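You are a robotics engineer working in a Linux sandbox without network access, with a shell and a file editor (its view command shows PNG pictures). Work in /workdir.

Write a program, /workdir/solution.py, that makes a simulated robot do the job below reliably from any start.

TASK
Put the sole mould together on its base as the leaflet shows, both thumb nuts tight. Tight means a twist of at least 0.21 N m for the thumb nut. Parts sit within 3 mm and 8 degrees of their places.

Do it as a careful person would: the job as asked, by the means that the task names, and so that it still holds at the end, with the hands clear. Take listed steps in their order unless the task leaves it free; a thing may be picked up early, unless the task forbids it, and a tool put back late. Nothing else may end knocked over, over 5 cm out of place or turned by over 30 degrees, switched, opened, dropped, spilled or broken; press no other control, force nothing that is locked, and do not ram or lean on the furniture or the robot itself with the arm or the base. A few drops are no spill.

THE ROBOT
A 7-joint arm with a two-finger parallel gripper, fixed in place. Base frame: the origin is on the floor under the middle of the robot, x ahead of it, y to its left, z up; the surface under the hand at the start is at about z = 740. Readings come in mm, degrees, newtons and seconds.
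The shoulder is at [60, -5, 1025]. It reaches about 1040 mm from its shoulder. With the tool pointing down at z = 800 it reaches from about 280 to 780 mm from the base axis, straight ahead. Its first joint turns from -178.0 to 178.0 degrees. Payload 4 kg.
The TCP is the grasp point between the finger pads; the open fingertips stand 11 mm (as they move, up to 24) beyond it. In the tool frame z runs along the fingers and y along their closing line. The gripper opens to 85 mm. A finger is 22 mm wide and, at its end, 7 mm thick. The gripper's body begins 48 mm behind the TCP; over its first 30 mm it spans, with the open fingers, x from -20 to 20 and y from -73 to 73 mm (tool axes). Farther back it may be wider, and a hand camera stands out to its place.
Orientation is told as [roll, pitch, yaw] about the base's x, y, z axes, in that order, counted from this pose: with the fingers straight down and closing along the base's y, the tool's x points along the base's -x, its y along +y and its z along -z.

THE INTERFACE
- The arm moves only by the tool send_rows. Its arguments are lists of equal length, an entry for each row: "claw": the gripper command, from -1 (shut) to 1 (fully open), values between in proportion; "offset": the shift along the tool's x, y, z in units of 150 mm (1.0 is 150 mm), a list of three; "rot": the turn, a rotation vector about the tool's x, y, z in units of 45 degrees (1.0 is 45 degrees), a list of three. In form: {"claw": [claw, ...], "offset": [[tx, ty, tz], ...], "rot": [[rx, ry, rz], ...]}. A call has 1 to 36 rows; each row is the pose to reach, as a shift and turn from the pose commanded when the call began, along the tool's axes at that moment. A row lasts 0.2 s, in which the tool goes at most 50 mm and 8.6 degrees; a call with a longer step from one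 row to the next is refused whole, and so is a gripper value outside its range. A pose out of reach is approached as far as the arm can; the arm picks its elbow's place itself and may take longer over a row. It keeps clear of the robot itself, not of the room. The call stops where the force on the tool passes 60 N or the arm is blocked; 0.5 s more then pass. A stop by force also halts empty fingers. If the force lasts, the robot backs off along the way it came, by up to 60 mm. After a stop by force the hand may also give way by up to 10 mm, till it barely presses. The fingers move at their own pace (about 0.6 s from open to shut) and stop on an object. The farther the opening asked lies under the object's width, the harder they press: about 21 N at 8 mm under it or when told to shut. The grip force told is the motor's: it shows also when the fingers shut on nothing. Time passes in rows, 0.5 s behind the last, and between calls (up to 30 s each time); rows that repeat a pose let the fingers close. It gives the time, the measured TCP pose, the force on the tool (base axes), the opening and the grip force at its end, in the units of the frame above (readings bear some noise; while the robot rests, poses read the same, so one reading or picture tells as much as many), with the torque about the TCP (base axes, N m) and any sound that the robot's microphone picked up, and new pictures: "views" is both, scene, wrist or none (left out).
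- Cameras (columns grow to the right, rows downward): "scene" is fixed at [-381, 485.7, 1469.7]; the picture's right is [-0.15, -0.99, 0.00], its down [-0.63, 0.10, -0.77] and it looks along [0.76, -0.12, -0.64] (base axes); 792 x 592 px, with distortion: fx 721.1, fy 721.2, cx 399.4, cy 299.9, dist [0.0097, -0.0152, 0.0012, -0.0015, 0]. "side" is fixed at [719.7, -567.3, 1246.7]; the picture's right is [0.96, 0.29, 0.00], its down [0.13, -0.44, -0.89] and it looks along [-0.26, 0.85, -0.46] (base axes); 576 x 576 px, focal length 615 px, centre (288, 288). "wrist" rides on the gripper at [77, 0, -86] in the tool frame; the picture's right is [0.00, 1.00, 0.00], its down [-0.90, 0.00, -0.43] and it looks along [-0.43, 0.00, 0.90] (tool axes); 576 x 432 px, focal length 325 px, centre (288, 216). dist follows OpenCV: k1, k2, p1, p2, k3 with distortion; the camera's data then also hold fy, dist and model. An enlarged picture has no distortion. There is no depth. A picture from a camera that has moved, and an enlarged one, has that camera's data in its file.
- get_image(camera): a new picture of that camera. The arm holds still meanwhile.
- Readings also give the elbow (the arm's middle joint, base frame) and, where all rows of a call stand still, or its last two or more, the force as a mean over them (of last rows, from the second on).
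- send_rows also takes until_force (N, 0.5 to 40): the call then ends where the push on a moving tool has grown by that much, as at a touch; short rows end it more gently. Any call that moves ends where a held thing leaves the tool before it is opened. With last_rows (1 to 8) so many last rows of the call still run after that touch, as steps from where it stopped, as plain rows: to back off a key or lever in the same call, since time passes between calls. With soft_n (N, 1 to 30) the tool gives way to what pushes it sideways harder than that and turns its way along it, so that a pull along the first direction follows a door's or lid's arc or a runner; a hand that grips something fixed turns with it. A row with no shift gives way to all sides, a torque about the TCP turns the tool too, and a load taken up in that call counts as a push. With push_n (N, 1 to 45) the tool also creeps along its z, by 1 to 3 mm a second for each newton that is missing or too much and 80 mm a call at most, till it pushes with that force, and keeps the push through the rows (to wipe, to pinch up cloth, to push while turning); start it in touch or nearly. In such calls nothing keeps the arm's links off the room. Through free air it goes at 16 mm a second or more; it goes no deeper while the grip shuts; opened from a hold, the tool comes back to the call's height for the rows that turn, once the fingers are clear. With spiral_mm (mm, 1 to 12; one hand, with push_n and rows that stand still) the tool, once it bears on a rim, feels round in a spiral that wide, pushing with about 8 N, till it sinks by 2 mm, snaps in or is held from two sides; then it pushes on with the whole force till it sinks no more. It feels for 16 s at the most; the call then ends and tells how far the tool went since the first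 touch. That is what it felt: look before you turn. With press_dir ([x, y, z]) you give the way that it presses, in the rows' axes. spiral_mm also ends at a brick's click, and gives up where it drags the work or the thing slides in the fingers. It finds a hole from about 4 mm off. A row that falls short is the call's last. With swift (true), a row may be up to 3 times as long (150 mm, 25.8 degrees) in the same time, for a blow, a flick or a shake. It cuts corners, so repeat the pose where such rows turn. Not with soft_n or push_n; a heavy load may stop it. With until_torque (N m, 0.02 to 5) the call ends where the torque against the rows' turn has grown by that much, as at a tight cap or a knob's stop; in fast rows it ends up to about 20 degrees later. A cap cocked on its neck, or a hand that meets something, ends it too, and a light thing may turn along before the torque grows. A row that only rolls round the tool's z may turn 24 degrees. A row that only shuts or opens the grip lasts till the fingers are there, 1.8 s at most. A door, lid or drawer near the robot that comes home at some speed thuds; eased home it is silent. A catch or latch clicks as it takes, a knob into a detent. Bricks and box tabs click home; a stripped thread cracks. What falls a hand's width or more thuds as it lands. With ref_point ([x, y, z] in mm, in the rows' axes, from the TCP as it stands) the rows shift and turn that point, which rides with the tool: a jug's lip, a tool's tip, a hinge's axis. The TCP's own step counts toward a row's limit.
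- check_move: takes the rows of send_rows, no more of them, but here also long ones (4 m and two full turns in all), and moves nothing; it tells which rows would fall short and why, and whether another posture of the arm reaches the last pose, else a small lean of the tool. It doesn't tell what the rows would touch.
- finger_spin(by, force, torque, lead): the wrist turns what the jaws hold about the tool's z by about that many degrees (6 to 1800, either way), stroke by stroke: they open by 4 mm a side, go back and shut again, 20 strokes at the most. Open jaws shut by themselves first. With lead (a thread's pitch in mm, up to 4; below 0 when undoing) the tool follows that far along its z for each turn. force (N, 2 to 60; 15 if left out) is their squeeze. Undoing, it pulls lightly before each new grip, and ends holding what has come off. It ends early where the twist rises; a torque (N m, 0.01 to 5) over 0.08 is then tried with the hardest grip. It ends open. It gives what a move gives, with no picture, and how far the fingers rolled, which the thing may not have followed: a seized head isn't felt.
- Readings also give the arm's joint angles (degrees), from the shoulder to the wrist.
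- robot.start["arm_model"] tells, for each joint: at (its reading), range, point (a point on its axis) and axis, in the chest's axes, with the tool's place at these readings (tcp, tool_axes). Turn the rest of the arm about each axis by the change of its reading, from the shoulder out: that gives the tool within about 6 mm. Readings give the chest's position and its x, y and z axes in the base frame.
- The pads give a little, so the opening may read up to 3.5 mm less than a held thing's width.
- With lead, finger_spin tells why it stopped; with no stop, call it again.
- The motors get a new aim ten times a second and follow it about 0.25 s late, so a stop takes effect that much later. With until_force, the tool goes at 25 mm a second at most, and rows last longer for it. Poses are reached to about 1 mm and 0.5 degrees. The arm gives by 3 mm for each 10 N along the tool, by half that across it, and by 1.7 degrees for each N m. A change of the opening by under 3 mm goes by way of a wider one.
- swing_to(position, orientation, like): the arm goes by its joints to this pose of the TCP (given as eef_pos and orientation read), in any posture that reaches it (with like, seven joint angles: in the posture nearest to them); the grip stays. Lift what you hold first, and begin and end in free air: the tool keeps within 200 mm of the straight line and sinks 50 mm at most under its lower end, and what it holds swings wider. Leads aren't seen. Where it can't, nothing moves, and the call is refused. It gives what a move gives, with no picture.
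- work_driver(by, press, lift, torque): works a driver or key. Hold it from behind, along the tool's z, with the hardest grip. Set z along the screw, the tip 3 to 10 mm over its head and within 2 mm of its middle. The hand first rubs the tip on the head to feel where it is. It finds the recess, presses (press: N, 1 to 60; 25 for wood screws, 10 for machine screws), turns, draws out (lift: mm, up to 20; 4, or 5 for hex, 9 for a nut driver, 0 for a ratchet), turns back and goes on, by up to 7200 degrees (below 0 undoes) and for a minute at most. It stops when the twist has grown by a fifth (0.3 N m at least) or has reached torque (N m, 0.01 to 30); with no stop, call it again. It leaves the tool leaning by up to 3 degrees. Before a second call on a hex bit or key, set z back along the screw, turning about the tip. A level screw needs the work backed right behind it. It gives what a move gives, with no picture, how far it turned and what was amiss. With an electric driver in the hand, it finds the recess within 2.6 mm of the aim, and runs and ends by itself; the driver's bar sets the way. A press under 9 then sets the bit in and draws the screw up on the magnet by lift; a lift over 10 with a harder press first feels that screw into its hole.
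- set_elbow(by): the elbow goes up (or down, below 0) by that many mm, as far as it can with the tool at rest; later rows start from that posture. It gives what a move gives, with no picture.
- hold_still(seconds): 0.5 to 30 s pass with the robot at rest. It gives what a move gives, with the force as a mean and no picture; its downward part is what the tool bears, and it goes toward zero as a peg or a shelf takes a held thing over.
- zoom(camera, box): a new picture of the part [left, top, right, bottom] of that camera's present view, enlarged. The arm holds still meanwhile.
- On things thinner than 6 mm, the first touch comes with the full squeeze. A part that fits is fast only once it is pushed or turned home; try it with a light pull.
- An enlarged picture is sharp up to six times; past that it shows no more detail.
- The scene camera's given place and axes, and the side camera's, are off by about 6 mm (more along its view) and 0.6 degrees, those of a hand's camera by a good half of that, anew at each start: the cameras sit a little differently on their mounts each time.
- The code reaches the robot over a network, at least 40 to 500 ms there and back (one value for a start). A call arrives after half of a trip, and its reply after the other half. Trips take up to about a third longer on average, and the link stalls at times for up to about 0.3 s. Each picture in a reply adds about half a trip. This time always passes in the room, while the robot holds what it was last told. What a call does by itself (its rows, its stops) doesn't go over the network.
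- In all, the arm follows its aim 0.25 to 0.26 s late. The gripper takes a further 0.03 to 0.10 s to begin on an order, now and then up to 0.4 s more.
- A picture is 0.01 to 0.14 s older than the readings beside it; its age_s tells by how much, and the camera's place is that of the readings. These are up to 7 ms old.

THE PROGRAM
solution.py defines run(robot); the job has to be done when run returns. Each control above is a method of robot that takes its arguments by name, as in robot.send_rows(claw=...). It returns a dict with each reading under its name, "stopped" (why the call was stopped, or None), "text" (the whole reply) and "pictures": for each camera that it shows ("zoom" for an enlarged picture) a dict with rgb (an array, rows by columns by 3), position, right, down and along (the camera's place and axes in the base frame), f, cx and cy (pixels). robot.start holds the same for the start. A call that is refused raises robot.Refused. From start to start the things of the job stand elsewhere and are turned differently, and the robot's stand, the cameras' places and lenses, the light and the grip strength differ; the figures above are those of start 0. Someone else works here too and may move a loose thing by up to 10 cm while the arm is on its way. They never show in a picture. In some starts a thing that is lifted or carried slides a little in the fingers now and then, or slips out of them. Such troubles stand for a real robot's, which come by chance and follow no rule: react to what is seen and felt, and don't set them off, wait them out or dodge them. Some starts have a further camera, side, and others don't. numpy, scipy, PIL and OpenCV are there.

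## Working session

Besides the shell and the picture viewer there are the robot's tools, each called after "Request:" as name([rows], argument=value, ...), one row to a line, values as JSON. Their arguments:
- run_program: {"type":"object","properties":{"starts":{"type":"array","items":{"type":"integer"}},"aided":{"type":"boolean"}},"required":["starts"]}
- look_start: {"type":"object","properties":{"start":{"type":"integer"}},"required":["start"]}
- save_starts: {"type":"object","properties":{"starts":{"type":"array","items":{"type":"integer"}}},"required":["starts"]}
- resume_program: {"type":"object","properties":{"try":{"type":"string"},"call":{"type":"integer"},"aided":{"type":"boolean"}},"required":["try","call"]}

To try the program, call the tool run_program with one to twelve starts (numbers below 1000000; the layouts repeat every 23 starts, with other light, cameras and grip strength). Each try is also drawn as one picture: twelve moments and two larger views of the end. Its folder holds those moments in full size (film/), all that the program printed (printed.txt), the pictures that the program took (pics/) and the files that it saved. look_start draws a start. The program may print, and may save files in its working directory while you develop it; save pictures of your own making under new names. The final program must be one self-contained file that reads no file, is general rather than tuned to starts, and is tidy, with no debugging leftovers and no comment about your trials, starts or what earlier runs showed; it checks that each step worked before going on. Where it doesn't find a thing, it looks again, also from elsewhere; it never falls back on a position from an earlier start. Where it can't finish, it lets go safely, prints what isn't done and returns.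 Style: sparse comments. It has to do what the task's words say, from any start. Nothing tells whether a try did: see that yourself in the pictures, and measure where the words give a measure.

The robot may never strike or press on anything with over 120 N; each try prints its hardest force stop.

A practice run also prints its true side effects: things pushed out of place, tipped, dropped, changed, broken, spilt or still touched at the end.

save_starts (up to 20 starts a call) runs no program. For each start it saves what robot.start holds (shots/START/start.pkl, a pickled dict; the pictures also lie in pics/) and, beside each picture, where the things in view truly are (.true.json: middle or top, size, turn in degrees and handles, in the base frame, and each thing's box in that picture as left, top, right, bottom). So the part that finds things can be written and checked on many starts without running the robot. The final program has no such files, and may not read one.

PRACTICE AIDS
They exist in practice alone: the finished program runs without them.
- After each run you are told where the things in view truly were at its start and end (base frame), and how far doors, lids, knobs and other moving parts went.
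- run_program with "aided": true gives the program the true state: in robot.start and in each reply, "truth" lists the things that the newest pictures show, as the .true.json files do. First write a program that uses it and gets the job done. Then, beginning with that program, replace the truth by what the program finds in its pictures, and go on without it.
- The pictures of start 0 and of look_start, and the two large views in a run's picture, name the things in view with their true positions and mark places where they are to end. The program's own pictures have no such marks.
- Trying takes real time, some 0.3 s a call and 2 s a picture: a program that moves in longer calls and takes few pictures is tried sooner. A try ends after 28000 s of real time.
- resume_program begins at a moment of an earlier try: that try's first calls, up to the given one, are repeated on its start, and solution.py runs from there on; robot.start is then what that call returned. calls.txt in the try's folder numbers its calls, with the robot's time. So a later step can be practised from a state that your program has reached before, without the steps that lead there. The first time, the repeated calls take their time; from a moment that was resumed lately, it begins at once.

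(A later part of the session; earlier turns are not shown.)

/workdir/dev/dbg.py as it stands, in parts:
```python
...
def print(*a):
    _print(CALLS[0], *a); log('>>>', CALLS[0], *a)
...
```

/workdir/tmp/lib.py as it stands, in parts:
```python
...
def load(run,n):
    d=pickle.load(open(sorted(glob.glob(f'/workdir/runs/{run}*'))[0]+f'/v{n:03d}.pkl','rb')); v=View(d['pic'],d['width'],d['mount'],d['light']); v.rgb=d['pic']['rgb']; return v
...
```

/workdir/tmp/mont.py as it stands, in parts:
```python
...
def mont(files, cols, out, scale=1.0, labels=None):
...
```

Request:
run_program(starts=[0,1,3,5,6,7,8,9,10,11,12,13])

```text
start 0: the program ran to its end; ended at 1337 s after 725 calls; force stops 0; side effects: none; picture: runs/021_start0/film.png
truly, at the start (base frame, mm): mould base middle [472.0, 315.0, 776.0], turned -42.0 degrees; heel insert middle [589.0, 480.0, 746.0], turned -133.0 degrees; waist insert middle [208.0, 365.0, 746.0], turned -139.0 degrees; ball insert middle [471.0, 513.0, 746.0], turned -175.0 degrees; toe insert middle [609.0, -53.0, 746.0], turned 49.0 degrees; heel core middle [345.0, 234.0, 744.0], turned 76.0 degrees; size plug middle [114.0, 651.0, 750.0], turned -97.0 degrees; guide pin middle [655.0, 107.0, 769.0], turned -56.0 degrees; guide pin middle [683.0, 66.0, 769.0], turned -56.0 degrees; guide pin middle [711.0, 24.0, 769.0], turned -56.0 degrees; guide pin middle [739.0, -17.0, 769.0], turned -56.0 degrees; side frame middle [231.0, 495.0, 752.0], turned 112.0 degrees; side frame middle [364.0, 679.0, 752.0], turned -80.0 degrees; mould lid middle [780.0, 207.0, 752.0], turned 150.0 degrees; sprue bush middle [493.0, 132.0, 753.0], turned 55.0 degrees; washer middle [627.0, 58.0, 769.0], turned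 -56.0 degrees
truly, at the end (base frame, mm): mould base middle [472.0, 315.0, 776.0], turned -42.0 degrees; heel insert middle [431.0, 350.0, 766.0], turned -42.0 degrees; waist insert middle [459.0, 322.0, 766.0], turned -42.0 degrees; ball insert middle [489.0, 300.0, 766.0], turned -42.0 degrees; toe insert middle [516.0, 277.0, 766.0], turned -42.0 degrees; heel core middle [431.0, 349.0, 776.0], turned -42.0 degrees; size plug middle [461.0, 323.0, 770.0], turned -141.0 degrees; guide pin middle [393.0, 337.0, 770.0], turned -26.0 degrees; guide pin middle [442.0, 391.0, 771.0], turned -7.0 degrees; guide pin middle [503.0, 238.0, 770.0], turned -25.0 degrees; guide pin middle [551.0, 291.0, 771.0], turned -7.0 degrees; side frame middle [456.0, 296.0, 772.0], turned -42.0 degrees; side frame middle [488.0, 332.0, 772.0], turned -42.0 degrees; mould lid middle [472.0, 313.0, 796.0], turned 138.0 degrees; sprue bush middle [472.0, 313.0, 806.0], turned 87.0 degrees; washer middle [396.0, 385.0, 794.0], turned -9.0 degrees
219 Trying again: the part slipped out of the fingers.
233 Trying again: the part slipped out of the fingers.
725 end 2232

start 1: the program ran to its end; ended at 512 s after 265 calls; force stops 0; side effects: sm inner is still touched; picture: runs/021_start1/film.png
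truly, at the start (base frame, mm): mould base middle [483.0, 538.0, 776.0], turned -23.0 degrees; heel insert middle [332.0, 474.0, 746.0], turned 4.0 degrees; waist insert middle [527.0, 142.0, 746.0], turned -80.0 degrees; ball insert middle [403.0, 379.0, 746.0], turned -109.0 degrees; toe insert middle [297.0, 384.0, 746.0], turned 132.0 degrees; heel core middle [190.0, 494.0, 744.0], turned -69.0 degrees; size plug middle [236.0, 443.0, 750.0], turned 62.0 degrees; guide pin middle [559.0, 312.0, 769.0], turned -47.0 degrees; guide pin middle [593.0, 275.0, 769.0], turned -47.0 degrees; guide pin middle [627.0, 238.0, 769.0], turned -47.0 degrees; guide pin middle [661.0, 202.0, 769.0], turned -47.0 degrees; side frame middle [205.0, 652.0, 752.0], turned -48.0 degrees; side frame middle [297.0, 775.0, 752.0], turned 168.0 degrees; mould lid middle [773.0, 328.0, 752.0], turned -136.0 degrees; sprue bush middle [419.0, 240.0, 753.0], turned 129.0 degrees; washer middle [539.0, 259.0, 769.0], turned -47.0 degrees
truly, at the end (base frame, mm): mould base middle [483.0, 538.0, 776.0], turned -23.0 degrees; heel insert middle [432.0, 557.0, 766.0], turned -23.0 degrees; waist insert middle [468.0, 541.0, 766.0], turned -22.0 degrees; ball insert middle [503.0, 530.0, 766.0], turned -23.0 degrees; toe insert middle [538.0, 518.0, 766.0], turned -23.0 degrees; heel core middle [433.0, 557.0, 776.0], turned 158.0 degrees; size plug middle [469.0, 542.0, 770.0], turned -169.0 degrees; guide pin middle [401.0, 532.0, 771.0], turned -27.0 degrees; guide pin middle [428.0, 600.0, 770.0], turned 36.0 degrees; guide pin middle [538.0, 476.0, 771.0], turned 82.0 degrees; guide pin middle [565.0, 543.0, 770.0], turned 81.0 degrees; side frame middle [474.0, 514.0, 772.0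], turned -23.0 degrees; side frame middle [296.0, 773.0, 753.0], turned 168.0 degrees; mould lid middle [773.0, 328.0, 752.0], turned -136.0 degrees; sprue bush middle [419.0, 240.0, 753.0], turned 129.0 degrees; washer middle [540.0, 259.0, 769.0], turned -47.0 degrees
265 STUCK 11 there is no room for the red side frame
265 end 456

start 3: the program ran to its end; ended at 1258 s after 746 calls; force stops 0; side effects: none; picture: runs/021_start3/film.png
truly, at the start (base frame, mm): mould base middle [391.0, 539.0, 776.0], turned 128.0 degrees; heel insert middle [32.0, 567.0, 746.0], turned 92.0 degrees; waist insert middle [491.0, 289.0, 746.0], turned -70.0 degrees; ball insert middle [355.0, 353.0, 746.0], turned 118.0 degrees; toe insert middle [203.0, 555.0, 746.0], turned -165.0 degrees; heel core middle [344.0, 727.0, 744.0], turned -140.0 degrees; size plug middle [274.0, 751.0, 750.0], turned 56.0 degrees; guide pin middle [554.0, 238.0, 769.0], turned -42.0 degrees; guide pin middle [591.0, 205.0, 769.0], turned -42.0 degrees; guide pin middle [629.0, 171.0, 769.0], turned -42.0 degrees; guide pin middle [666.0, 138.0, 769.0], turned -42.0 degrees; side frame middle [191.0, 438.0, 752.0], turned -55.0 degrees; side frame middle [132.0, 686.0, 752.0], turned 54.0 degrees; mould lid middle [739.0, 318.0, 752.0], turned -111.0 degrees; sprue bush middle [429.0, 249.0, 753.0], turned -153.0 degrees; washer middle [539.0, 184.0, 769.0], turned -42.0 degrees
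truly, at the end (base frame, mm): mould base middle [391.0, 539.0, 776.0], turned 128.0 degrees; heel insert middle [425.0, 497.0, 766.0], turned 127.0 degrees; waist insert middle [403.0, 530.0, 766.0], turned 128.0 degrees; ball insert middle [377.0, 557.0, 766.0], turned 128.0 degrees; toe insert middle [354.0, 584.0, 766.0], turned 128.0 degrees; heel core middle [426.0, 498.0, 776.0], turned -52.0 degrees; guide pin middle [465.0, 503.0, 770.0], turned 72.0 degrees; guide pin middle [408.0, 458.0, 770.0], turned 83.0 degrees; guide pin middle [374.0, 620.0, 770.0], turned 12.0 degrees; guide pin middle [317.0, 575.0, 770.0], turned 84.0 degrees; side frame middle [410.0, 555.0, 772.0], turned 128.0 degrees; side frame middle [371.0, 525.0, 772.0], turned 128.0 degrees; mould lid middle [391.0, 539.0, 796.0], turned -52.0 degrees; sprue bush middle [391.0, 539.0, 806.0], turned -41.0 degrees; washer middle [454.0, 458.0, 794.0], turned 86.0 degrees; washer middle [326.0, 622.0, 794.0], turned -124.0 degrees
32 Trying again: the fingers missed the waist insert.
746 end 2067

start 5: the program ran to its end; ended at 1804 s after 1228 calls; force stops 0; side effects: none; picture: runs/021_start5/film.png
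truly, at the start (base frame, mm): mould base middle [554.0, 235.0, 776.0], turned -27.0 degrees; heel insert middle [387.0, 183.0, 746.0], turned 66.0 degrees; waist insert middle [543.0, -27.0, 746.0], turned 77.0 degrees; ball insert middle [153.0, 477.0, 746.0], turned -170.0 degrees; toe insert middle [491.0, 448.0, 746.0], turned -74.0 degrees; heel core middle [236.0, 368.0, 744.0], turned -59.0 degrees; size plug middle [442.0, 169.0, 750.0], turned -120.0 degrees; guide pin middle [668.0, 39.0, 769.0], turned -45.0 degrees; guide pin middle [704.0, 3.0, 769.0], turned -45.0 degrees; guide pin middle [739.0, -32.0, 769.0], turned -45.0 degrees; guide pin middle [774.0, -67.0, 769.0], turned -45.0 degrees; side frame middle [279.0, 405.0, 752.0], turned -45.0 degrees; side frame middle [448.0, 568.0, 752.0], turned 68.0 degrees; mould lid middle [896.0, 92.0, 752.0], turned -115.0 degrees; sprue bush middle [762.0, -211.0, 753.0], turned 81.0 degrees; washer middle [651.0, -14.0, 769.0], turned -45.0 degrees
truly, at the end (base frame, mm): mould base middle [554.0, 235.0, 776.0], turned -27.0 degrees; heel insert middle [505.0, 258.0, 766.0], turned -27.0 degrees; waist insert middle [540.0, 238.0, 766.0], turned -27.0 degrees; ball insert middle [574.0, 224.0, 766.0], turned -27.0 degrees; toe insert middle [607.0, 210.0, 766.0], turned -27.0 degrees; heel core middle [506.0, 257.0, 776.0], turned -27.0 degrees; size plug middle [540.0, 239.0, 770.0], turned -112.0 degrees; guide pin middle [472.0, 235.0, 770.0], turned -12.0 degrees; guide pin middle [505.0, 300.0, 770.0], turned -12.0 degrees; guide pin middle [604.0, 169.0, 770.0], turned -12.0 degrees; guide pin middle [637.0, 233.0, 771.0], turned -117.0 degrees; side frame middle [543.0, 213.0, 772.0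], turned -27.0 degrees; side frame middle [566.0, 255.0, 772.0], turned -27.0 degrees; mould lid middle [555.0, 233.0, 796.0], turned -27.0 degrees; sprue bush middle [555.0, 234.0, 806.0], turned 159.0 degrees; washer middle [462.0, 282.0, 794.0], turned -3.0 degrees
369 Trying again: the fingers missed the thumb nut.
506 Trying again: the thumb nut does not go in.
651 Trying again: the thumb nut does not go in.
795 Trying again: the thumb nut does not go in.
940 Trying again: the thumb nut does not go in.
1085 Trying again: the thumb nut does not go in.
1107 STUCK 16 the thumb nut could not be put in
1151 Trying again: the fingers missed the thumb nut.
1228 STUCK 17 the thumb nut was not found
1228 end 3233

start 6: the program ran to its end; ended at 1682 s after 828 calls; force stops 0; side effects: none; picture: runs/021_start6/film.png
truly, at the start (base frame, mm): mould base middle [455.0, 477.0, 776.0], turned 127.0 degrees; heel insert middle [183.0, 431.0, 746.0], turned 74.0 degrees; waist insert middle [629.0, 491.0, 746.0], turned 34.0 degrees; ball insert middle [356.0, 641.0, 746.0], turned -21.0 degrees; toe insert middle [327.0, 336.0, 746.0], turned -154.0 degrees; heel core middle [381.0, 375.0, 744.0], turned -79.0 degrees; size plug middle [193.0, 589.0, 750.0], turned 47.0 degrees; guide pin middle [555.0, 322.0, 769.0], turned -44.0 degrees; guide pin middle [591.0, 287.0, 769.0], turned -44.0 degrees; guide pin middle [627.0, 252.0, 769.0], turned -44.0 degrees; guide pin middle [663.0, 217.0, 769.0], turned -44.0 degrees; side frame middle [215.0, 658.0, 752.0], turned -52.0 degrees; side frame middle [217.0, 842.0, 752.0], turned 99.0 degrees; mould lid middle [764.0, 341.0, 752.0], turned -54.0 degrees; sprue bush middle [456.0, 208.0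, 753.0], turned -79.0 degrees; washer middle [538.0, 269.0, 769.0], turned -44.0 degrees
truly, at the end (base frame, mm): mould base middle [455.0, 477.0, 776.0], turned 127.0 degrees; heel insert middle [490.0, 435.0, 766.0], turned 127.0 degrees; waist insert middle [467.0, 467.0, 766.0], turned 127.0 degrees; ball insert middle [441.0, 495.0, 766.0], turned 127.0 degrees; toe insert middle [418.0, 522.0, 766.0], turned 128.0 degrees; heel core middle [489.0, 436.0, 776.0], turned -53.0 degrees; size plug middle [465.0, 467.0, 770.0], turned 115.0 degrees; guide pin middle [529.0, 440.0, 770.0], turned 60.0 degrees; guide pin middle [472.0, 396.0, 770.0], turned 70.0 degrees; guide pin middle [439.0, 558.0, 770.0], turned 82.0 degrees; guide pin middle [381.0, 514.0, 770.0], turned 84.0 degrees; side frame middle [474.0, 493.0, 772.0], turned 127.0 degrees; side frame middle [436.0, 463.0, 772.0], turned 127.0 degrees; mould lid middle [456.0, 477.0, 796.0], turned -53.0 degrees; sprue bush middle [457.0, 477.0, 806.0], turned 34.0 degrees; washer middle [518.0, 395.0, 794.0], turned 61.0 degrees
71 Trying again: the fingers met something beside the toe insert.
200 Trying again: the toe insert does not go in.
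828 end 2759

start 7: the program ran to its end; ended at 2664 s after 1565 calls; force stops 0; side effects: none; picture: runs/021_start7/film.png
truly, at the start (base frame, mm): mould base middle [364.0, 501.0, 776.0], turned 0.0 degrees; heel insert middle [239.0, 350.0, 746.0], turned 121.0 degrees; waist insert middle [343.0, 387.0, 746.0], turned 27.0 degrees; ball insert middle [351.0, 629.0, 746.0], turned 116.0 degrees; toe insert middle [453.0, 345.0, 746.0], turned -31.0 degrees; heel core middle [272.0, 405.0, 744.0], turned -179.0 degrees; size plug middle [133.0, 420.0, 750.0], turned -154.0 degrees; guide pin middle [558.0, 433.0, 769.0], turned -9.0 degrees; guide pin middle [607.0, 425.0, 769.0], turned -9.0 degrees; guide pin middle [656.0, 417.0, 769.0], turned -9.0 degrees; guide pin middle [706.0, 409.0, 769.0], turned -9.0 degrees; side frame middle [-43.0, 387.0, 752.0], turned -170.0 degrees; side frame middle [20.0, 649.0, 752.0], turned -35.0 degrees; mould lid middle [674.0, 599.0, 752.0], turned -32.0 degrees; sprue bush middle [726.0, 295.0, 753.0], turned 117.0 degrees; washer middle [574.0, 380.0, 769.0], turned -9.0 degrees
truly, at the end (base frame, mm): mould base middle [364.0, 501.0, 776.0], turned 0.0 degrees; heel insert middle [309.0, 499.0, 766.0], turned 0.0 degrees; waist insert middle [349.0, 498.0, 766.0], turned 0.0 degrees; ball insert middle [386.0, 502.0, 766.0], turned 0.0 degrees; toe insert middle [422.0, 503.0, 766.0], turned 0.0 degrees; heel core middle [310.0, 499.0, 776.0], turned -180.0 degrees; size plug middle [349.0, 499.0, 770.0], turned 176.0 degrees; guide pin middle [290.0, 465.0, 770.0], turned 15.0 degrees; guide pin middle [290.0, 538.0, 770.0], turned 75.0 degrees; guide pin middle [438.0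, 466.0, 770.0], turned -75.0 degrees; guide pin middle [438.0, 538.0, 770.0], turned -75.0 degrees; side frame middle [365.0, 477.0, 772.0], turned 0.0 degrees; side frame middle [365.0, 527.0, 772.0], turned 0.0 degrees; mould lid middle [365.0, 501.0, 797.0], turned 0.0 degrees; sprue bush middle [364.0, 501.0, 807.0], turned -129.0 degrees; washer middle [259.0, 501.0, 794.0], turned 39.0 degrees
649 Trying again: the thumb nut does not go in.
786 Trying again: the thumb nut does not go in.
927 Trying again: the thumb nut does not go in.
1064 Trying again: the thumb nut does not go in.
1201 Trying again: the thumb nut does not go in.
1565 end 9562

start 8: the program ran to its end; ended at 1556 s after 813 calls; force stops 0; side effects: none; picture: runs/021_start8/film.png
truly, at the start (base frame, mm): mould base middle [495.0, 427.0, 776.0], turned -22.0 degrees; heel insert middle [540.0, 168.0, 746.0], turned -64.0 degrees; waist insert middle [478.0, 204.0, 746.0], turned 130.0 degrees; ball insert middle [258.0, 457.0, 746.0], turned -128.0 degrees; toe insert middle [391.0, 282.0, 746.0], turned -113.0 degrees; heel core middle [283.0, 652.0, 744.0], turned -48.0 degrees; size plug middle [275.0, 704.0, 750.0], turned -12.0 degrees; guide pin middle [647.0, 260.0, 769.0], turned -42.0 degrees; guide pin middle [684.0, 227.0, 769.0], turned -42.0 degrees; guide pin middle [721.0, 193.0, 769.0], turned -42.0 degrees; guide pin middle [758.0, 159.0, 769.0], turned -42.0 degrees; side frame middle [334.0, 577.0, 752.0], turned -125.0 degrees; side frame middle [344.0, 792.0, 752.0], turned 95.0 degrees; mould lid middle [830.0, 294.0, 752.0], turned -66.0 degrees; sprue bush middle [698.0, -22.0, 753.0], turned -116.0 degrees; washer middle [632.0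, 207.0, 769.0], turned -42.0 degrees
truly, at the end (base frame, mm): mould base middle [495.0, 427.0, 776.0], turned -22.0 degrees; heel insert middle [444.0, 446.0, 766.0], turned -23.0 degrees; waist insert middle [480.0, 429.0, 766.0], turned -22.0 degrees; ball insert middle [516.0, 418.0, 766.0], turned -22.0 degrees; toe insert middle [549.0, 407.0, 766.0], turned -22.0 degrees; heel core middle [445.0, 445.0, 776.0], turned 158.0 degrees; size plug middle [481.0, 430.0, 770.0], turned -139.0 degrees; guide pin middle [413.0, 421.0, 770.0], turned -9.0 degrees; guide pin middle [441.0, 488.0, 770.0], turned -5.0 degrees; guide pin middle [550.0, 365.0, 770.0], turned 10.0 degrees; guide pin middle [577.0, 432.0, 770.0], turned -78.0 degrees; side frame middle [486.0, 404.0, 772.0], turned -22.0 degrees; side frame middle [505.0, 450.0, 772.0], turned -22.0 degrees; mould lid middle [496.0, 427.0, 796.0], turned -22.0 degrees; sprue bush middle [496.0, 427.0, 806.0], turned 42.0 degrees; washer middle [399.0, 467.0, 794.0], turned -4.0 degrees
813 end 2455

start 9: the program ran to its end; ended at 1390 s after 785 calls; force stops 0; side effects: none; picture: runs/021_start9/film.png
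truly, at the start (base frame, mm): mould base middle [477.0, 393.0, 776.0], turned -133.0 degrees; heel insert middle [470.0, 150.0, 746.0], turned 165.0 degrees; waist insert middle [391.0, 47.0, 746.0], turned 113.0 degrees; ball insert middle [318.0, 438.0, 746.0], turned -154.0 degrees; toe insert middle [171.0, 356.0, 746.0], turned -149.0 degrees; heel core middle [344.0, 512.0, 744.0], turned 142.0 degrees; size plug middle [352.0, 111.0, 750.0], turned -95.0 degrees; guide pin middle [602.0, 113.0, 769.0], turned -53.0 degrees; guide pin middle [632.0, 73.0, 769.0], turned -53.0 degrees; guide pin middle [661.0, 33.0, 769.0], turned -53.0 degrees; guide pin middle [691.0, -7.0, 769.0], turned -53.0 degrees; side frame middle [134.0, 569.0, 752.0], turned 119.0 degrees; side frame middle [395.0, 680.0, 752.0], turned -149.0 degrees; mould lid middle [694.0, 244.0, 752.0], turned 158.0 degrees; sprue bush middle [546.0, -54.0, 753.0], turned 59.0 degrees; washer middle [577.0, 63.0, 769.0], turned -53.0 degrees
truly, at the end (base frame, mm): mould base middle [477.0, 393.0, 776.0], turned -133.0 degrees; heel insert middle [513.0, 434.0, 766.0], turned -133.0 degrees; waist insert middle [485.0, 406.0, 766.0], turned -133.0 degrees; ball insert middle [462.0, 377.0, 766.0], turned -134.0 degrees; toe insert middle [439.0, 350.0, 766.0], turned -133.0 degrees; heel core middle [512.0, 433.0, 776.0], turned 47.0 degrees; size plug middle [486.0, 405.0, 770.0], turned 119.0 degrees; guide pin middle [502.0, 471.0, 770.0], turned 173.0 degrees; guide pin middle [554.0, 422.0, 770.0], turned -174.0 degrees; guide pin middle [400.0, 364.0, 770.0], turned -173.0 degrees; guide pin middle [452.0, 314.0, 770.0], turned -174.0 degrees; side frame middle [460.0, 410.0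, 772.0], turned -133.0 degrees; side frame middle [494.0, 375.0, 772.0], turned -134.0 degrees; mould lid middle [477.0, 393.0, 796.0], turned -134.0 degrees; sprue bush middle [565.0, 3.0, 749.0], turned 45.0 degrees; washer middle [549.0, 468.0, 794.0], turned 37.0 degrees
283 Trying again: the fingers missed the sprue bush.
345 STUCK 13 the sprue bush was not found
785 end 2298

start 10: the program ran to its end; ended at 1024 s after 675 calls; force stops 0; side effects: none; picture: runs/021_start10/film.png
truly, at the start (base frame, mm): mould base middle [495.0, 361.0, 776.0], turned -46.0 degrees; heel insert middle [387.0, 540.0, 746.0], turned -133.0 degrees; waist insert middle [511.0, 95.0, 746.0], turned 94.0 degrees; ball insert middle [421.0, 225.0, 746.0], turned -79.0 degrees; toe insert middle [473.0, 634.0, 746.0], turned -124.0 degrees; heel core middle [446.0, 143.0, 744.0], turned 142.0 degrees; size plug middle [408.0, 312.0, 750.0], turned 43.0 degrees; guide pin middle [665.0, 170.0, 769.0], turned -47.0 degrees; guide pin middle [699.0, 133.0, 769.0], turned -47.0 degrees; guide pin middle [732.0, 96.0, 769.0], turned -47.0 degrees; guide pin middle [766.0, 59.0, 769.0], turned -47.0 degrees; side frame middle [220.0, 573.0, 752.0], turned -25.0 degrees; side frame middle [146.0, 494.0, 752.0], turned 141.0 degrees; mould lid middle [783.0, 216.0, 752.0], turned -46.0 degrees; sprue bush middle [552.0, 161.0, 753.0], turned -101.0 degrees; washer middle [645.0, 117.0, 769.0], turned -47.0 degrees
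truly, at the end (base frame, mm): mould base middle [495.0, 361.0, 776.0], turned -46.0 degrees; heel insert middle [456.0, 400.0, 766.0], turned -46.0 degrees; waist insert middle [483.0, 371.0, 766.0], turned -46.0 degrees; ball insert middle [511.0, 346.0, 766.0], turned 135.0 degrees; toe insert middle [536.0, 321.0, 766.0], turned -46.0 degrees; heel core middle [457.0, 399.0, 776.0], turned 133.0 degrees; size plug middle [484.0, 371.0, 770.0], turned 43.0 degrees; guide pin middle [418.0, 390.0, 770.0], turned -3.0 degrees; guide pin middle [470.0, 440.0, 770.0], turned -20.0 degrees; guide pin middle [520.0, 282.0, 771.0], turned -25.0 degrees; guide pin middle [573.0, 333.0, 770.0], turned -95.0 degrees; side frame middle [477.0, 344.0, 772.0], turned -46.0 degrees; side frame middle [146.0, 494.0, 752.0], turned 141.0 degrees; mould lid middle [783.0, 216.0, 752.0], turned -46.0 degrees; sprue bush middle [500.0, 151.0, 753.0], turned -52.0 degrees; washer middle [645.0, 117.0, 769.0], turned -47.0 degrees
36 Trying again: the part slipped out of the fingers.
104 Trying again: the part slipped out of the fingers.
281 Trying again: the fingers met something beside the red side frame.
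305 Trying again: the fingers met something beside the red side frame.
329 Trying again: the fingers met something beside the red side frame.
353 Trying again: the fingers met something beside the red side frame.
377 Trying again: the fingers met something beside the red side frame.
401 Trying again: the fingers met something beside the red side frame.
416 STUCK 11 the red side frame could not be put in
425 Trying again: the fingers met something beside the lid.
450 Trying again: the fingers met something beside the lid.
475 Trying again: the fingers met something beside the lid.
500 Trying again: the fingers met something beside the lid.
525 Trying again: the fingers met something beside the lid.
550 Trying again: the fingers met something beside the lid.
566 STUCK 12 the lid could not be put in
573 Trying again: the part slipped out of the fingers.
590 Trying again: the sprue bush is not where it was.
606 Trying again: the sprue bush is not where it was.
633 Trying again: the sprue bush is not where it was.
648 Trying again: the sprue bush is not where it was.
663 Trying again: the sprue bush is not where it was.
675 STUCK 13 the sprue bush could not be put in
675 end 896

start 11: the program ran to its end; ended at 1931 s after 1154 calls; force stops 0; side effects: none; picture: runs/021_start11/film.png
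truly, at the start (base frame, mm): mould base middle [508.0, 402.0, 776.0], turned -135.0 degrees; heel insert middle [306.0, 393.0, 746.0], turned -56.0 degrees; waist insert middle [529.0, 46.0, 746.0], turned 58.0 degrees; ball insert middle [321.0, 272.0, 746.0], turned 173.0 degrees; toe insert middle [603.0, 311.0, 746.0], turned 20.0 degrees; heel core middle [457.0, 598.0, 744.0], turned -72.0 degrees; size plug middle [417.0, 456.0, 750.0], turned -133.0 degrees; guide pin middle [521.0, 240.0, 769.0], turned -38.0 degrees; guide pin middle [560.0, 209.0, 769.0], turned -38.0 degrees; guide pin middle [600.0, 179.0, 769.0], turned -38.0 degrees; guide pin middle [639.0, 148.0, 769.0], turned -38.0 degrees; side frame middle [270.0, 567.0, 752.0], turned 141.0 degrees; side frame middle [344.0, 614.0, 752.0], turned -43.0 degrees; mould lid middle [771.0, 212.0, 752.0], turned -68.0 degrees; sprue bush middle [459.0, 143.0, 753.0], turned 170.0 degrees; washer middle [510.0, 185.0, 769.0], turned -38.0 degrees
truly, at the end (base frame, mm): mould base middle [508.0, 402.0, 776.0], turned -135.0 degrees; heel insert middle [546.0, 442.0, 766.0], turned -135.0 degrees; waist insert middle [568.0, 37.0, 746.0], turned 138.0 degrees; ball insert middle [493.0, 386.0, 766.0], turned -135.0 degrees; toe insert middle [469.0, 360.0, 766.0], turned -135.0 degrees; heel core middle [545.0, 441.0, 776.0], turned -135.0 degrees; size plug middle [417.0, 456.0, 750.0], turned -133.0 degrees; guide pin middle [535.0, 479.0, 770.0], turned 39.0 degrees; guide pin middle [586.0, 429.0, 770.0], turned -160.0 degrees; guide pin middle [430.0, 375.0, 770.0], turned -173.0 degrees; guide pin middle [481.0, 325.0, 770.0], turned -173.0 degrees; side frame middle [491.0, 420.0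, 772.0], turned -135.0 degrees; side frame middle [525.0, 386.0, 772.0], turned -135.0 degrees; mould lid middle [509.0, 403.0, 796.0], turned 45.0 degrees; sprue bush middle [509.0, 402.0, 806.0], turned 35.0 degrees; washer middle [582.0, 475.0, 794.0], turned 50.0 degrees
38 Trying again: the part slipped out of the fingers.
94 Trying again: the waist insert is not where it was.
149 Trying again: the waist insert is not where it was.
204 Trying again: the waist insert is not where it was.
261 Trying again: the waist insert is not where it was.
317 Trying again: the waist insert is not where it was.
325 STUCK 0 the waist insert could not be put in
348 Trying again: the fingers missed the toe insert.
480 Trying again: the toe insert does not go in.
596 STUCK 5 list index out of range
1154 end 2944

start 12: the program ran to its end; ended at 2818 s after 1450 calls; force stops 0; side effects: none; picture: runs/021_start12/film.png
truly, at the start (base frame, mm): mould base middle [352.0, 497.0, 776.0], turned -46.0 degrees; heel insert middle [472.0, 177.0, 746.0], turned -93.0 degrees; waist insert middle [265.0, 319.0, 746.0], turned 122.0 degrees; ball insert middle [11.0, 757.0, 746.0], turned -42.0 degrees; toe insert middle [505.0, 506.0, 746.0], turned -47.0 degrees; heel core middle [399.0, 598.0, 744.0], turned -171.0 degrees; size plug middle [370.0, 336.0, 750.0], turned -71.0 degrees; guide pin middle [519.0, 381.0, 769.0], turned -65.0 degrees; guide pin middle [541.0, 336.0, 769.0], turned -65.0 degrees; guide pin middle [562.0, 291.0, 769.0], turned -65.0 degrees; guide pin middle [583.0, 246.0, 769.0], turned -65.0 degrees; side frame middle [96.0, 580.0, 752.0], turned -77.0 degrees; side frame middle [222.0, 791.0, 752.0], turned -65.0 degrees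; mould lid middle [686.0, 360.0, 752.0], turned 136.0 degrees; sprue bush middle [648.0, 72.0, 753.0], turned 156.0 degrees; washer middle [485.0, 338.0, 769.0], turned -65.0 degrees
truly, at the end (base frame, mm): mould base middle [352.0, 498.0, 776.0], turned -46.0 degrees; heel insert middle [312.0, 535.0, 766.0], turned -46.0 degrees; waist insert middle [339.0, 506.0, 766.0], turned -46.0 degrees; ball insert middle [367.0, 482.0, 766.0], turned -46.0 degrees; toe insert middle [394.0, 457.0, 766.0], turned -46.0 degrees; heel core middle [313.0, 534.0, 776.0], turned -46.0 degrees; size plug middle [340.0, 507.0, 770.0], turned -61.0 degrees; guide pin middle [429.0, 469.0, 770.0], turned -61.0 degrees; guide pin middle [378.0, 420.0, 770.0], turned -51.0 degrees; guide pin middle [327.0, 575.0, 770.0], turned -31.0 degrees; guide pin middle [275.0, 526.0, 770.0], turned -18.0 degrees; side frame middle [335.0, 480.0, 772.0], turned -46.0 degrees; side frame middle [371.0, 514.0, 772.0], turned -46.0 degrees; mould lid middle [352.0, 498.0, 801.0], turned 134.0 degrees; sprue bush middle [351.0, 499.0, 811.0], turned -58.0 degrees; washer middle [424.0, 423.0, 804.0], turned -61.0 degrees
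634 Trying again: the thumb nut does not go in.
770 Trying again: the thumb nut does not go in.
931 Trying again: the thumb nut does not go in.
1082 Trying again: the thumb nut does not go in.
1450 end 5454

start 13: the program ran to its end; ended at 1510 s after 716 calls; force stops 0; side effects: none; picture: runs/021_start13/film.png
truly, at the start (base frame, mm): mould base middle [436.0, 511.0, 776.0], turned 96.0 degrees; heel insert middle [216.0, 583.0, 746.0], turned 169.0 degrees; waist insert middle [420.0, 257.0, 746.0], turned 41.0 degrees; ball insert middle [235.0, 354.0, 746.0], turned -10.0 degrees; toe insert middle [436.0, 173.0, 746.0], turned -82.0 degrees; heel core middle [147.0, 528.0, 744.0], turned -145.0 degrees; size plug middle [363.0, 669.0, 750.0], turned 142.0 degrees; guide pin middle [542.0, 315.0, 769.0], turned -38.0 degrees; guide pin middle [581.0, 284.0, 769.0], turned -38.0 degrees; guide pin middle [620.0, 253.0, 769.0], turned -38.0 degrees; guide pin middle [660.0, 223.0, 769.0], turned -38.0 degrees; side frame middle [45.0, 610.0, 752.0], turned 39.0 degrees; side frame middle [280.0, 738.0, 752.0], turned 177.0 degrees; mould lid middle [700.0, 345.0, 752.0], turned 130.0 degrees; sprue bush middle [255.0, 426.0, 753.0], turned -123.0 degrees; washer middle [530.0, 261.0, 769.0], turned -38.0 degrees
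truly, at the end (base frame, mm): mould base middle [436.0, 511.0, 776.0], turned 96.0 degrees; heel insert middle [444.0, 457.0, 766.0], turned 96.0 degrees; waist insert middle [441.0, 496.0, 766.0], turned 96.0 degrees; ball insert middle [433.0, 533.0, 766.0], turned 96.0 degrees; toe insert middle [428.0, 569.0, 766.0], turned 96.0 degrees; heel core middle [443.0, 458.0, 776.0], turned -84.0 degrees; size plug middle [439.0, 496.0, 770.0], turned 82.0 degrees; guide pin middle [479.0, 441.0, 770.0], turned 43.0 degrees; guide pin middle [408.0, 434.0, 770.0], turned 43.0 degrees; guide pin middle [464.0, 588.0, 770.0], turned 87.0 degrees; guide pin middle [393.0, 581.0, 770.0], turned 56.0 degrees; side frame middle [460.0, 514.0, 772.0], turned 96.0 degrees; side frame middle [412.0, 509.0, 772.0], turned 96.0 degrees; mould lid middle [435.0, 511.0, 796.0], turned 96.0 degrees; sprue bush middle [436.0, 511.0, 806.0], turned -88.0 degrees; washer middle [446.0, 408.0, 794.0], turned 41.0 degrees
716 end 2369
```

```bash
cd /workdir; grep -h "left the tool" runs/021_*/log.txt | wc -l; for s in 0 10 11; do echo "# $s"; grep -B3 -A0 "left the tool" runs/021_start$s/log.txt | grep -v plan | cut -c1-150 | sed 's/; the commanded pose is now the measured one//'; done; echo; for s in 0 3 6 7 8 9 11 12 13; do echo "# $s"; sed -n '/== 16/,$p' runs/021_start$s/log.txt | grep "twists\|stroke \|spin" | sed 's/np.float64//g' | cut -c1-150 | head -5; done
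```

```text
6
# 0
215 seen    v45 blue side frame [-0.4  1.1 -0.2] [242.3 498.2 740.2]
218 grip    err [-0.5 -0.7  0.3] [ 0.1 -0.1 -0.1] F [-0.2 -0.7  0. ] w 19.9 21.3 t 427.9
    ! 219 send_rows stopped in row 8: the held thing left the tool [] [265.7, 484.9, 862.8]
--
229 seen    v49 blue side frame [-0.1 -0.1 -0.1] [242.8 501.8 740.2]
232 grip    err [-0.8 -0.1  0.7] [-0.   0.  -0.1] F [-0.3 -0.4  0.2] w 19.5 20.5 t 453.0
    ! 233 send_rows stopped in row 9: the held thing left the tool [] [269.4, 483.5, 863.2]
# 10
 32 seen    v15 waist insert [ 0.2 -2.9  0.1] [510.3  94.8 739.8]
 35 grip    err [-0.7  0.2 -0.3] [ 0.  -0.2  0.2] F [0.2 0.3 0.9] w 36.6 41.0 t 69.4
    ! 36 send_rows stopped in row 9: the held thing left the tool [] [506.4, 127.9, 848.8]
--
100 seen    v28 ball insert [ 1.8 -2.  -0.1] [420.2 224.6 739.8]
103 grip    err [ 0.5 -0.2  1.1] [-0.2  0.1  0.2] F [-1.1 -0.2  2.5] w 54.9 40.4 t 192.5
    ! 104 send_rows stopped in row 11: the held thing left the tool [] [483.5, 307.1, 850.7]
--
569 seen    v104 sprue bush [ 1.6 -3.  -0. ] [552.2 160.3 739.8]
572 grip    err [0.5 0.7 1.3] [-0. -0. -0.] F [0.8 0.3 0.4] w 21.9 40.9 t 874.9
    ! 573 send_rows stopped in row 10: the held thing left the tool [] [625.0, 178.1, 868.6]
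# 11
 34 seen    v15 waist insert [ 0.  -0.6  0.1] [528.1  46.8 740.3]
 37 grip    err [0.6 0.2 0.4] [0.1 0.1 0.1] F [ 0.1  0.4 -0.9] w 37.3 23.1 t 78.8
    ! 38 send_rows stopped in row 9: the held thing left the tool [] [525.5, 99.1, 850.7]

# 0
369 stroke  1.0 180 0.0 71.27620188078367
493 twists  [0.1, 0.32, 0.32, 0.3, 0.22, 0.21, 0.25, 0.17, 0.18, 0.13] 27.9 21.1 [-3.2 -1.   0.5]
508 twists  [-0.07, 0.2, 0.35, 0.35, 0.19, 0.23, 0.23, 0.22, 0.23, 0.13] 27.9 20.4 [ 0.3 -0.1  0.9]
509 spin    ['chest position: [-0.1, 0.1, 1024.7]', 'chest axes: [[1.0, 0.0, 0.0], [0.0, 1.0, 0.0], [0.0, 0.0, 1.0]]', 'fingers rolled: 60.0', 'stroke
525 twists  [0.0, -0.03, 0.29, 0.36, 0.31, 0.25, 0.24, 0.2, 0.23, 0.2] 28.4 20.3 [-0.8 -0.1  2.7]
# 3
404 stroke  1.0 180 0.0 70.65124431580767
531 twists  [0.2, 0.21, 0.28, 0.32, 0.32, 0.41, 0.52] 25.7 31.1 [3.1 2.1 0.5]
546 twists  [0.1, 0.0, -0.02, -0.06, -0.08, 0.27, 0.47, 0.42, 0.35, 0.38] 27.4 30.7 [-0.4  0.6  2.1]
547 spin    ['chest position: [0.2, 0.0, 1024.7]', 'chest axes: [[1.0, 0.0, 0.0], [0.0, 1.0, 0.0], [0.0, 0.0, 1.0]]', 'fingers rolled: 60.0', 'strokes
561 twists  [0.14, 0.08, 0.08, -0.02, -0.04, -0.1, 0.29, 0.52] 26.0 30.9 [ 2.3 -0.4  0.3]
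# 6
491 stroke  1.0 180 0.0 79.20232410796837
610 twists  [0.19, 0.26, 0.33, 0.41, 0.47, 0.51] 26.0 43.1 [-2.  -2.4  1. ]
622 twists  [0.1, 0.02, -0.02, -0.07, 0.22, 0.46, 0.58] 26.4 36.9 [-2.2 -2.   2.2]
    ! 623 finger_spin the twist at the wrist rose to the torque asked for [] [518.4, 393.9, 824.2]
623 spin    ['chest axes: [[1.0, 0.0, 0.0], [0.0, 1.0, 0.0], [0.0, 0.0, 1.0]]', 'fingers rolled: 1.0', 'strokes: 2', 'stopped: the twist at the wrist 
# 7
362 stroke  1.0 180 0.0 81.83140094974135
492 twists  [0.08, 0.06, 0.18, 0.13, 0.12, 0.12, 0.1, 0.02, 0.06, 0.04] 27.9 41.2 [-0.1  0.  -3.6]
508 twists  [0.09, 0.08, 0.07, 0.07, 0.05, 0.08, 0.08, 0.05, 0.02, 0.16] 25.9 41.5 [-1.1 -0.5  1.2]
509 spin    ['chest position: [0.1, 0.0, 1024.6]', 'chest axes: [[1.0, 0.0, 0.0], [0.0, 1.0, 0.0], [0.0, 0.0, 1.0]]', 'fingers rolled: 60.0', 'strokes
524 twists  [0.1, 0.28, 0.1, 0.04, 0.07, 0.22, 0.13, 0.28, 0.74] 26.3 41.6 [ 0.2  1.  -0.7]
# 8
458 stroke  1.0 180 0.0 81.06299435116273
588 twists  [0.16, 0.14, 0.16, 0.11, 0.06, 0.03, -0.04, -0.05, -0.02, 0.2] 25.8 23.8 [3.1 2.9 0.4]
603 twists  [0.16, 0.18, 0.2, 0.12, 0.09, 0.05, 0.03, 0.02, -0.08, 0.18] 26.0 23.5 [2.2 0.8 0. ]
    ! 604 finger_spin the twist at the wrist rose to the torque asked for [] [398.9, 465.8, 822.8]
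604 spin    ['chest axes: [[1.0, 0.0, 0.0], [0.0, 1.0, 0.0], [0.0, 0.0, 1.0]]', 'fingers rolled: 2.0', 'strokes: 2', 'stopped: the twist at the wrist 
# 9
430 stroke  1.1026905560048643 180 8.537736462515939e-07 61.26086350145749
559 twists  [0.21, 0.23, 0.29, 0.31, 0.25, 0.25, 0.2, 0.14, 0.1, 0.13] 27.4 29.7 [-4.  -0.1  0.9]
568 twists  [0.42, 0.45, 0.51] 26.5 29.5 [-0.6 -2.9  0.2]
    ! 569 finger_spin the twist at the wrist rose to the torque asked for [] [548.8, 466.7, 823.4]
569 spin    ['chest axes: [[1.0, 0.0, 0.0], [0.0, 1.0, 0.0], [0.0, 0.0, 1.0]]', 'fingers rolled: 1.0', 'strokes: 2', 'stopped: the twist at the wrist 
# 11
811 stroke  2.077408207650933 135 8.000000000000027 62.72906789446375
944 twists  [0.01, -0.06, -0.12, 0.11, 0.18, 0.21, 0.25, 0.36, 0.36, 0.32] 27.0 22.6 [-1.3  0.2  0.2]
959 twists  [0.09, 0.06, 0.09, 0.0, -0.02, -0.06, -0.08, 0.05, 0.29, 0.32] 26.2 20.5 [-1.7 -0.3  0.1]
975 twists  [0.17, 0.09, 0.11, 0.02, -0.01, 0.01, -0.13, 0.09, 0.34, 0.35] 26.4 23.2 [ 1.2  1.  -0.3]
996 stroke  1.0 180 0.0 78.56848197047492
# 12
346 stroke  1.0 180 0.0 81.08174037435543
477 twists  [0.13, 0.15, 0.1, 0.12, 0.19, 0.13, 0.17, 0.19, 0.18, 0.18] 26.4 35.7 [-3.7  0.4  0.8]
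492 twists  [0.2, 0.18, 0.23, 0.21, 0.18, 0.17, 0.17, 0.16, 0.17, 0.16] 27.9 35.6 [-3.4 -0.7  0.3]
493 spin    ['chest position: [-0.1, -0.1, 1024.9]', 'chest axes: [[1.0, 0.0, 0.0], [0.0, 1.0, 0.0], [0.0, 0.0, 1.0]]', 'fingers rolled: 60.0', 'strok
509 twists  [0.13, 0.13, 0.06, 0.0, -0.06, 0.18, 0.34, 0.32, 0.34, 0.31] 26.1 35.8 [ 1.3 -0.6  0.6]
# 13
341 stroke  1.0 180 0.0 73.4071079938841
470 twists  [0.02, -0.02, -0.11, 0.15, 0.14, 0.21, 0.25, 0.29, 0.4, 0.3] 26.2 22.5 [0.4 0.9 1. ]
485 twists  [0.13, 0.09, 0.09, 0.04, -0.01, -0.04, -0.06, 0.05, 0.35, 0.25] 26.3 21.6 [0.4 1.1 1.6]
486 spin    ['chest position: [0.1, -0.1, 1024.8]', 'chest axes: [[1.0, 0.0, 0.0], [0.0, 1.0, 0.0], [0.0, 0.0, 1.0]]', 'fingers rolled: 60.0', 'stroke
502 twists  [0.15, 0.07, 0.08, 0.05, 0.04, -0.06, -0.03, -0.08, 0.26, 0.23] 26.5 21.5 [0.8 1.5 0. ]
```

```bash
cd /workdir; f(){ sed -n "/== $2/,\$p" runs/021_start$1/log.txt | sed 's/; the commanded pose is now the measured one//; s/np.float64//g; s/  */ /g' | grep -v " track \| plan \| stock " | cut -c1-140; }; echo "#5"; f 5 16 | head -14; echo "#7"; f 7 17 | head -12; echo "#12"; f 12 12 | head -24
```

```text
#5
== 16 thumb nut 639
341 seen v67 thumb nut [-0.2 -0.7 0. ] [294.2 279.9 739.7]
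344 grip err [ 0. 0.2 -0.6] [-0. -0. -0.1] F [0.2 0.6 0.9] w 27.7 36.3 t 601.4
346 held v68 thumb nut q1.00 u0.95 s0.71 [ 0. 0.3 0.6 -1. -1. 0. ] F [-0.3 -1. 0. ] [ 2. -2. 0.] w 27.7
350 down err [-0.4 -0.8 2.1] [0.1 0.2 0. ] F [-0.3 -1. -0.2] w 27.7 36.2 t 610.7 [0. 0.]
352 down err [ 0. -0.5 2. ] [0.1 0.2 0. ] F [-0.4 -1.2 0.2] w 27.7 35.9 t 613.1 [0. 0.]
358 placed v69 thumb nut q0.89 u0.88 s1.00 [ 0.2 -0.6 2.2 -0.6 0.1 -0. ]
358 stroke 1.0 180 8.537736462515939e-07 70.02982685952571
 ! 360 send_rows None ['out of reach, approached as far as the arm can: row 1 (row 1: joint 6, 7 at its end (1 is at the shoulder); short by
 ! 361 set_elbow None ['out of reach, approached as far as the arm can: row 1'] [461.0, 280.8, 853.6]
 ! 362 send_rows None ['out of reach, approached as far as the arm can: row 1 (row 1: joint 6, 7 at its end (1 is at the shoulder); short by
 ! 363 set_elbow None ['out of reach, approached as far as the arm can: row 1'] [460.5, 279.6, 853.8]
 ! 364 send_rows None ['out of reach, approached as far as the arm can: row 1 (row 1: joint 6, 7 at its end (1 is at the shoulder); short by
 ! 365 set_elbow None ['out of reach, approached as far as the arm can: row 1'] [460.5, 279.5, 853.7]
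#7
== 17 thumb nut 1471
530 seen v85 thumb nut [-0.1 -1.6 0. ] [234. 637.3 739.8]
533 grip err [ 0.1 -0. 0.3] [ 0. -0. -0.1] F [ 0.6 -0.6 -0.2] w 28.2 42.1 t 982.6
535 held v86 thumb nut q0.96 u0.96 s0.73 [ 0. -0.7 0.5 -1.1 -0.3 0. ] F [-0.8 -0.2 -0.2] [-1. -2. -2.] w 28.2
539 down err [ 0.5 -0.9 5.4] [-0.1 -0.1 -0. ] F [1.5 0.2 0.8] w 28.2 41.6 t 993.8 [0. 0.]
541 down err [ 0.8 -0.6 5. ] [-0.1 -0.1 -0. ] F [-0.7 -0.2 0.2] w 28.2 42.0 t 996.8 [0. 0.]
543 down err [ 0.7 -0.8 5. ] [-0.1 -0.1 -0. ] F [-0.6 1. 0.8] w 28.2 41.7 t 999.6 [0.8 0.1]
545 down err [0.8 0.1 4.9] [-0.1 -0.1 -0. ] F [-0.3 0.2 0.2] w 28.2 41.8 t 1002.5 [0.4 0.7]
547 down err [0.5 0.1 5.1] [-0.1 0. -0. ] F [0.2 0.1 1.6] w 28.2 42.2 t 1005.3 [-0.4 0.7]
549 down err [ 0.1 -0.5 4.9] [-0.1 -0.1 -0. ] F [ 0.7 -0.6 1.5] w 28.2 41.7 t 1008.2 [-0.8 -0.1]
551 down err [ 0.3 -0.8 5.1] [-0.1 -0.1 -0. ] F [ 1.5 0.9 -0.5] w 28.2 42.1 t 1011.0 [-0.4 -0.7]
553 down err [ 0.8 -0.8 5.1] [-0.1 -0.1 -0. ] F [0.1 1.2 1.9] w 28.2 41.8 t 1014.0 [ 0.4 -0.7]
#12
== 12 lid 469
262 seen v51 lid [ 0.1 0. -0. ] [686.7 359. 740.2]
265 grip err [0.2 0.5 0.6] [0.1 0. 0.3] F [-0.6 1. 0.1] w 60.3 36.1 t 578.3
267 held v52 lid q0.97 u0.98 s0.68 [ 0.2 0.1 -0.7 0. 0.1 -0.1] F [-0.6 -0.2 -6.4] [-3. -2. -1.] w 60.3
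271 down err [-0.1 0.1 -0.1] [-0.1 -0.1 0.2] F [ 0.7 0.2 -4.9] w 60.3 35.3 t 595.9 [0. 0.]
277 placed v53 lid q0.83 u0.87 s0.71 [ 0.5 -0.9 -0.7 0.1 -0. -0.2]
== 13 sprue bush 493
280 seen v54 sprue bush [ 0.4 -0.2 0. ] [648.8 71. 740.2]
283 grip err [-0.5 -0.1 0.6] [ 0.2 -0.1 -0.2] F [ 0.7 -0.6 0.2] w 21.6 36.0 t 619.2
285 held v55 sprue bush q0.76 u0.78 s0.75 [-0.1 0.1 -0.2 0.1 -1.2 0. ] F [ 0.4 0.4 -0.9] [ 1. -1. 0.] w 21.6
289 down err [-0.1 0.1 -0.7] [-0. -0. 0.1] F [-0.7 -0.2 1.4] w 21.6 35.8 t 636.7 [0. 0.]
295 placed v56 sprue bush q0.91 u0.94 s1.00 [-0.2 -0.3 -0.4 0. 0.1 0. ]
== 14 washer 519
297 seen v57 washer [-0.5 0. 4.8] [510.7 282.5 767.5]
300 grip err [0.2 0.4 0.3] [0. 0. 0.1] F [-0.2 1. 2.4] w 21.9 35.9 t 657.1
302 held v58 washer q1.00 u0.91 s0.74 [ 0.4 0.3 -0.1 0. 0.1 0. ] F [-0.3 -0.5 0.1] [ 1. -1. -3.] w 21.9
306 down err [-0.3 0.5 0.7] [ 0.2 0.1 -0.1] F [ 0.8 -0.2 0.7] w 21.9 35.4 t 672.9 [0. 0.]
312 placed v59 washer q0.71 u0.86 s1.00 [ 0.3 0.7 0.5 0.6 -0. 0. ]
== 15 washer 593
314 seen v60 washer [-0.4 0.2 4.8] [485.4 336.8 767.5]
317 grip err [0. 0.7 0.5] [ 0. -0.1 0.1] F [-0.2 0.1 1.1] w 22.0 35.8 t 692.0
319 held v61 washer q0.97 u0.90 s0.76 [ 0.4 0.7 -0.1 0.2 0.3 -0. ] F [-0.6 0.7 0. ] [ 2. -2. 2.] w 22.0
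323 down err [ 0.6 -0.3 -0.4] [-0.2 0. 0.1] F [ 0.1 -1. 1.4] w 22.0 35.4 t 705.9 [0. 0.]
329 placed v62 washer q0.71 u0.80 s1.00 [ 0.2 -0.6 0.4 0.6 0. 0. ]
```

```bash
cd /workdir; f(){ sed -n "/== $2/,\$p" runs/021_start$1/log.txt | sed 's/; the commanded pose is now the measured one//; s/np.float64//g; s/  */ /g' | grep -v " track \| plan \| stock " | cut -c1-140; }; echo "#5"; grep -m1 "joint 6, 7" runs/021_start5/log.txt; python3 - <<'E'
import pickle,glob,numpy as np
for s in (5,):
  for k in (12,13,14,15,16):
    d=pickle.load(open(f'/workdir/runs/021_start{s}/state{k}.pkl','rb')); print(k,d['reply']['joint angles'],round(d['arm']['roll']),d['reply']['elbow'])
E
for s in 7 12 13; do echo "#$s"; f $s 16 | sed '/== 17/q' | grep " nut v" | sed 's/.*q\([0-9.]*\) .*\[ *[-0-9.]* *[-0-9.]* *\([-0-9.]*\).*/\2/' | tr '\n' ' '; echo; f $s 16 | sed '/== 17/q' | grep "turned" | sed 's/.* t [0-9.]* //; s/\[\([-0-9.]*\), \([-0-9.]*\), \([-0-9.]*\)\].*/\3/' | tr '\n' ';'; echo; done; cd tmp; cat > q5.py <<'E'
from lib import *
ims=[load('021_start7',n).rgb[...,::-1] for n in (84,86,88)]+[cv2.imread(f) for f in sorted(glob.glob('../runs/021_start12/film/*'))[-2:]]
print(sorted(glob.glob('../runs/021_start12/film/*'))[-3:])
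ims+=[load('021_start12',n).rgb[...,::-1] for n in (80,)]
mont([cv2.resize(i,(576,432)) for i in ims],3,'o.png')
E
python3 q5.py
```

```text
#5
    ! 360 send_rows None ['out of reach, approached as far as the arm can: row 1 (row 1: joint 6, 7 at its end (1 is at the shoulder); short by 2.0 mm and 8.0 degrees)'] [461.0, 281.0, 853.3]
12 [39.5, 43.7, 20.1, 77.2, -15.7, 61.4, -44.1] -56 [289.1, 178.5, 1326.3]
13 [-30.5, 58.5, -76.3, 105.7, -115.6, -38.6, 175.2] 38 [360.5, -190.6, 1251.3]
14 [-12.7, 62.3, -82.0, 83.2, -117.7, -79.1, 175.3] 38 [414.9, -94.0, 1224.1]
15 [17.3, 37.4, -29.3, 90.6, -158.5, -57.8, 55.4] -107 [304.6, 70.0, 1360.2]
16 [8.5, 51.2, -21.6, 59.6, -162.5, -71.9, 65.2] -105 [384.5, 43.3, 1290.9]
#7
1.8 1.4 0.6 -0.1 -0.6 -1.1 -1.6 -2. -3. -3.6 -4. -4.6 -5.4 -5.9 -5.7 -6. 
180 0.0;180 0.0;180 -0.03;180 -0.02;180 0.0;180 0.01;180 0.01;180 0.0;180 0.04;180 0.05;180 -0.02;180 -0.02;43 -0.13;
#12
0.8 0.2 -0.3 -0.9 -1.7 -2.4 -2.9 -3.3 -4.1 -4.8 -5.5 -6. -6.6 -6.8 -6.9 -7.2 
180 -0.02;180 0.02;180 -0.01;180 -0.04;180 -0.03;180 0.02;180 0.02;180 0.0;180 0.04;180 0.04;180 0.03;180 0.0;42 -0.09;
#13
1.8 1. 0.6 -0.3 -0.8 -1.4 -2.1 -2.8 -3.4 -3.7 -4.5 -4.9 -5.7 -5.6 -5.7 -5.9 
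180 0.0;180 0.02;180 0.01;180 -0.04;180 -0.02;180 0.02;180 0.04;180 -0.01;180 0.0;180 0.01;180 0.04;180 0.02;12 -0.15;
['../runs/021_start12/film/09_1772s.png', '../runs/021_start12/film/10_2299s.png', '../runs/021_start12/film/11_2818s.png']
```

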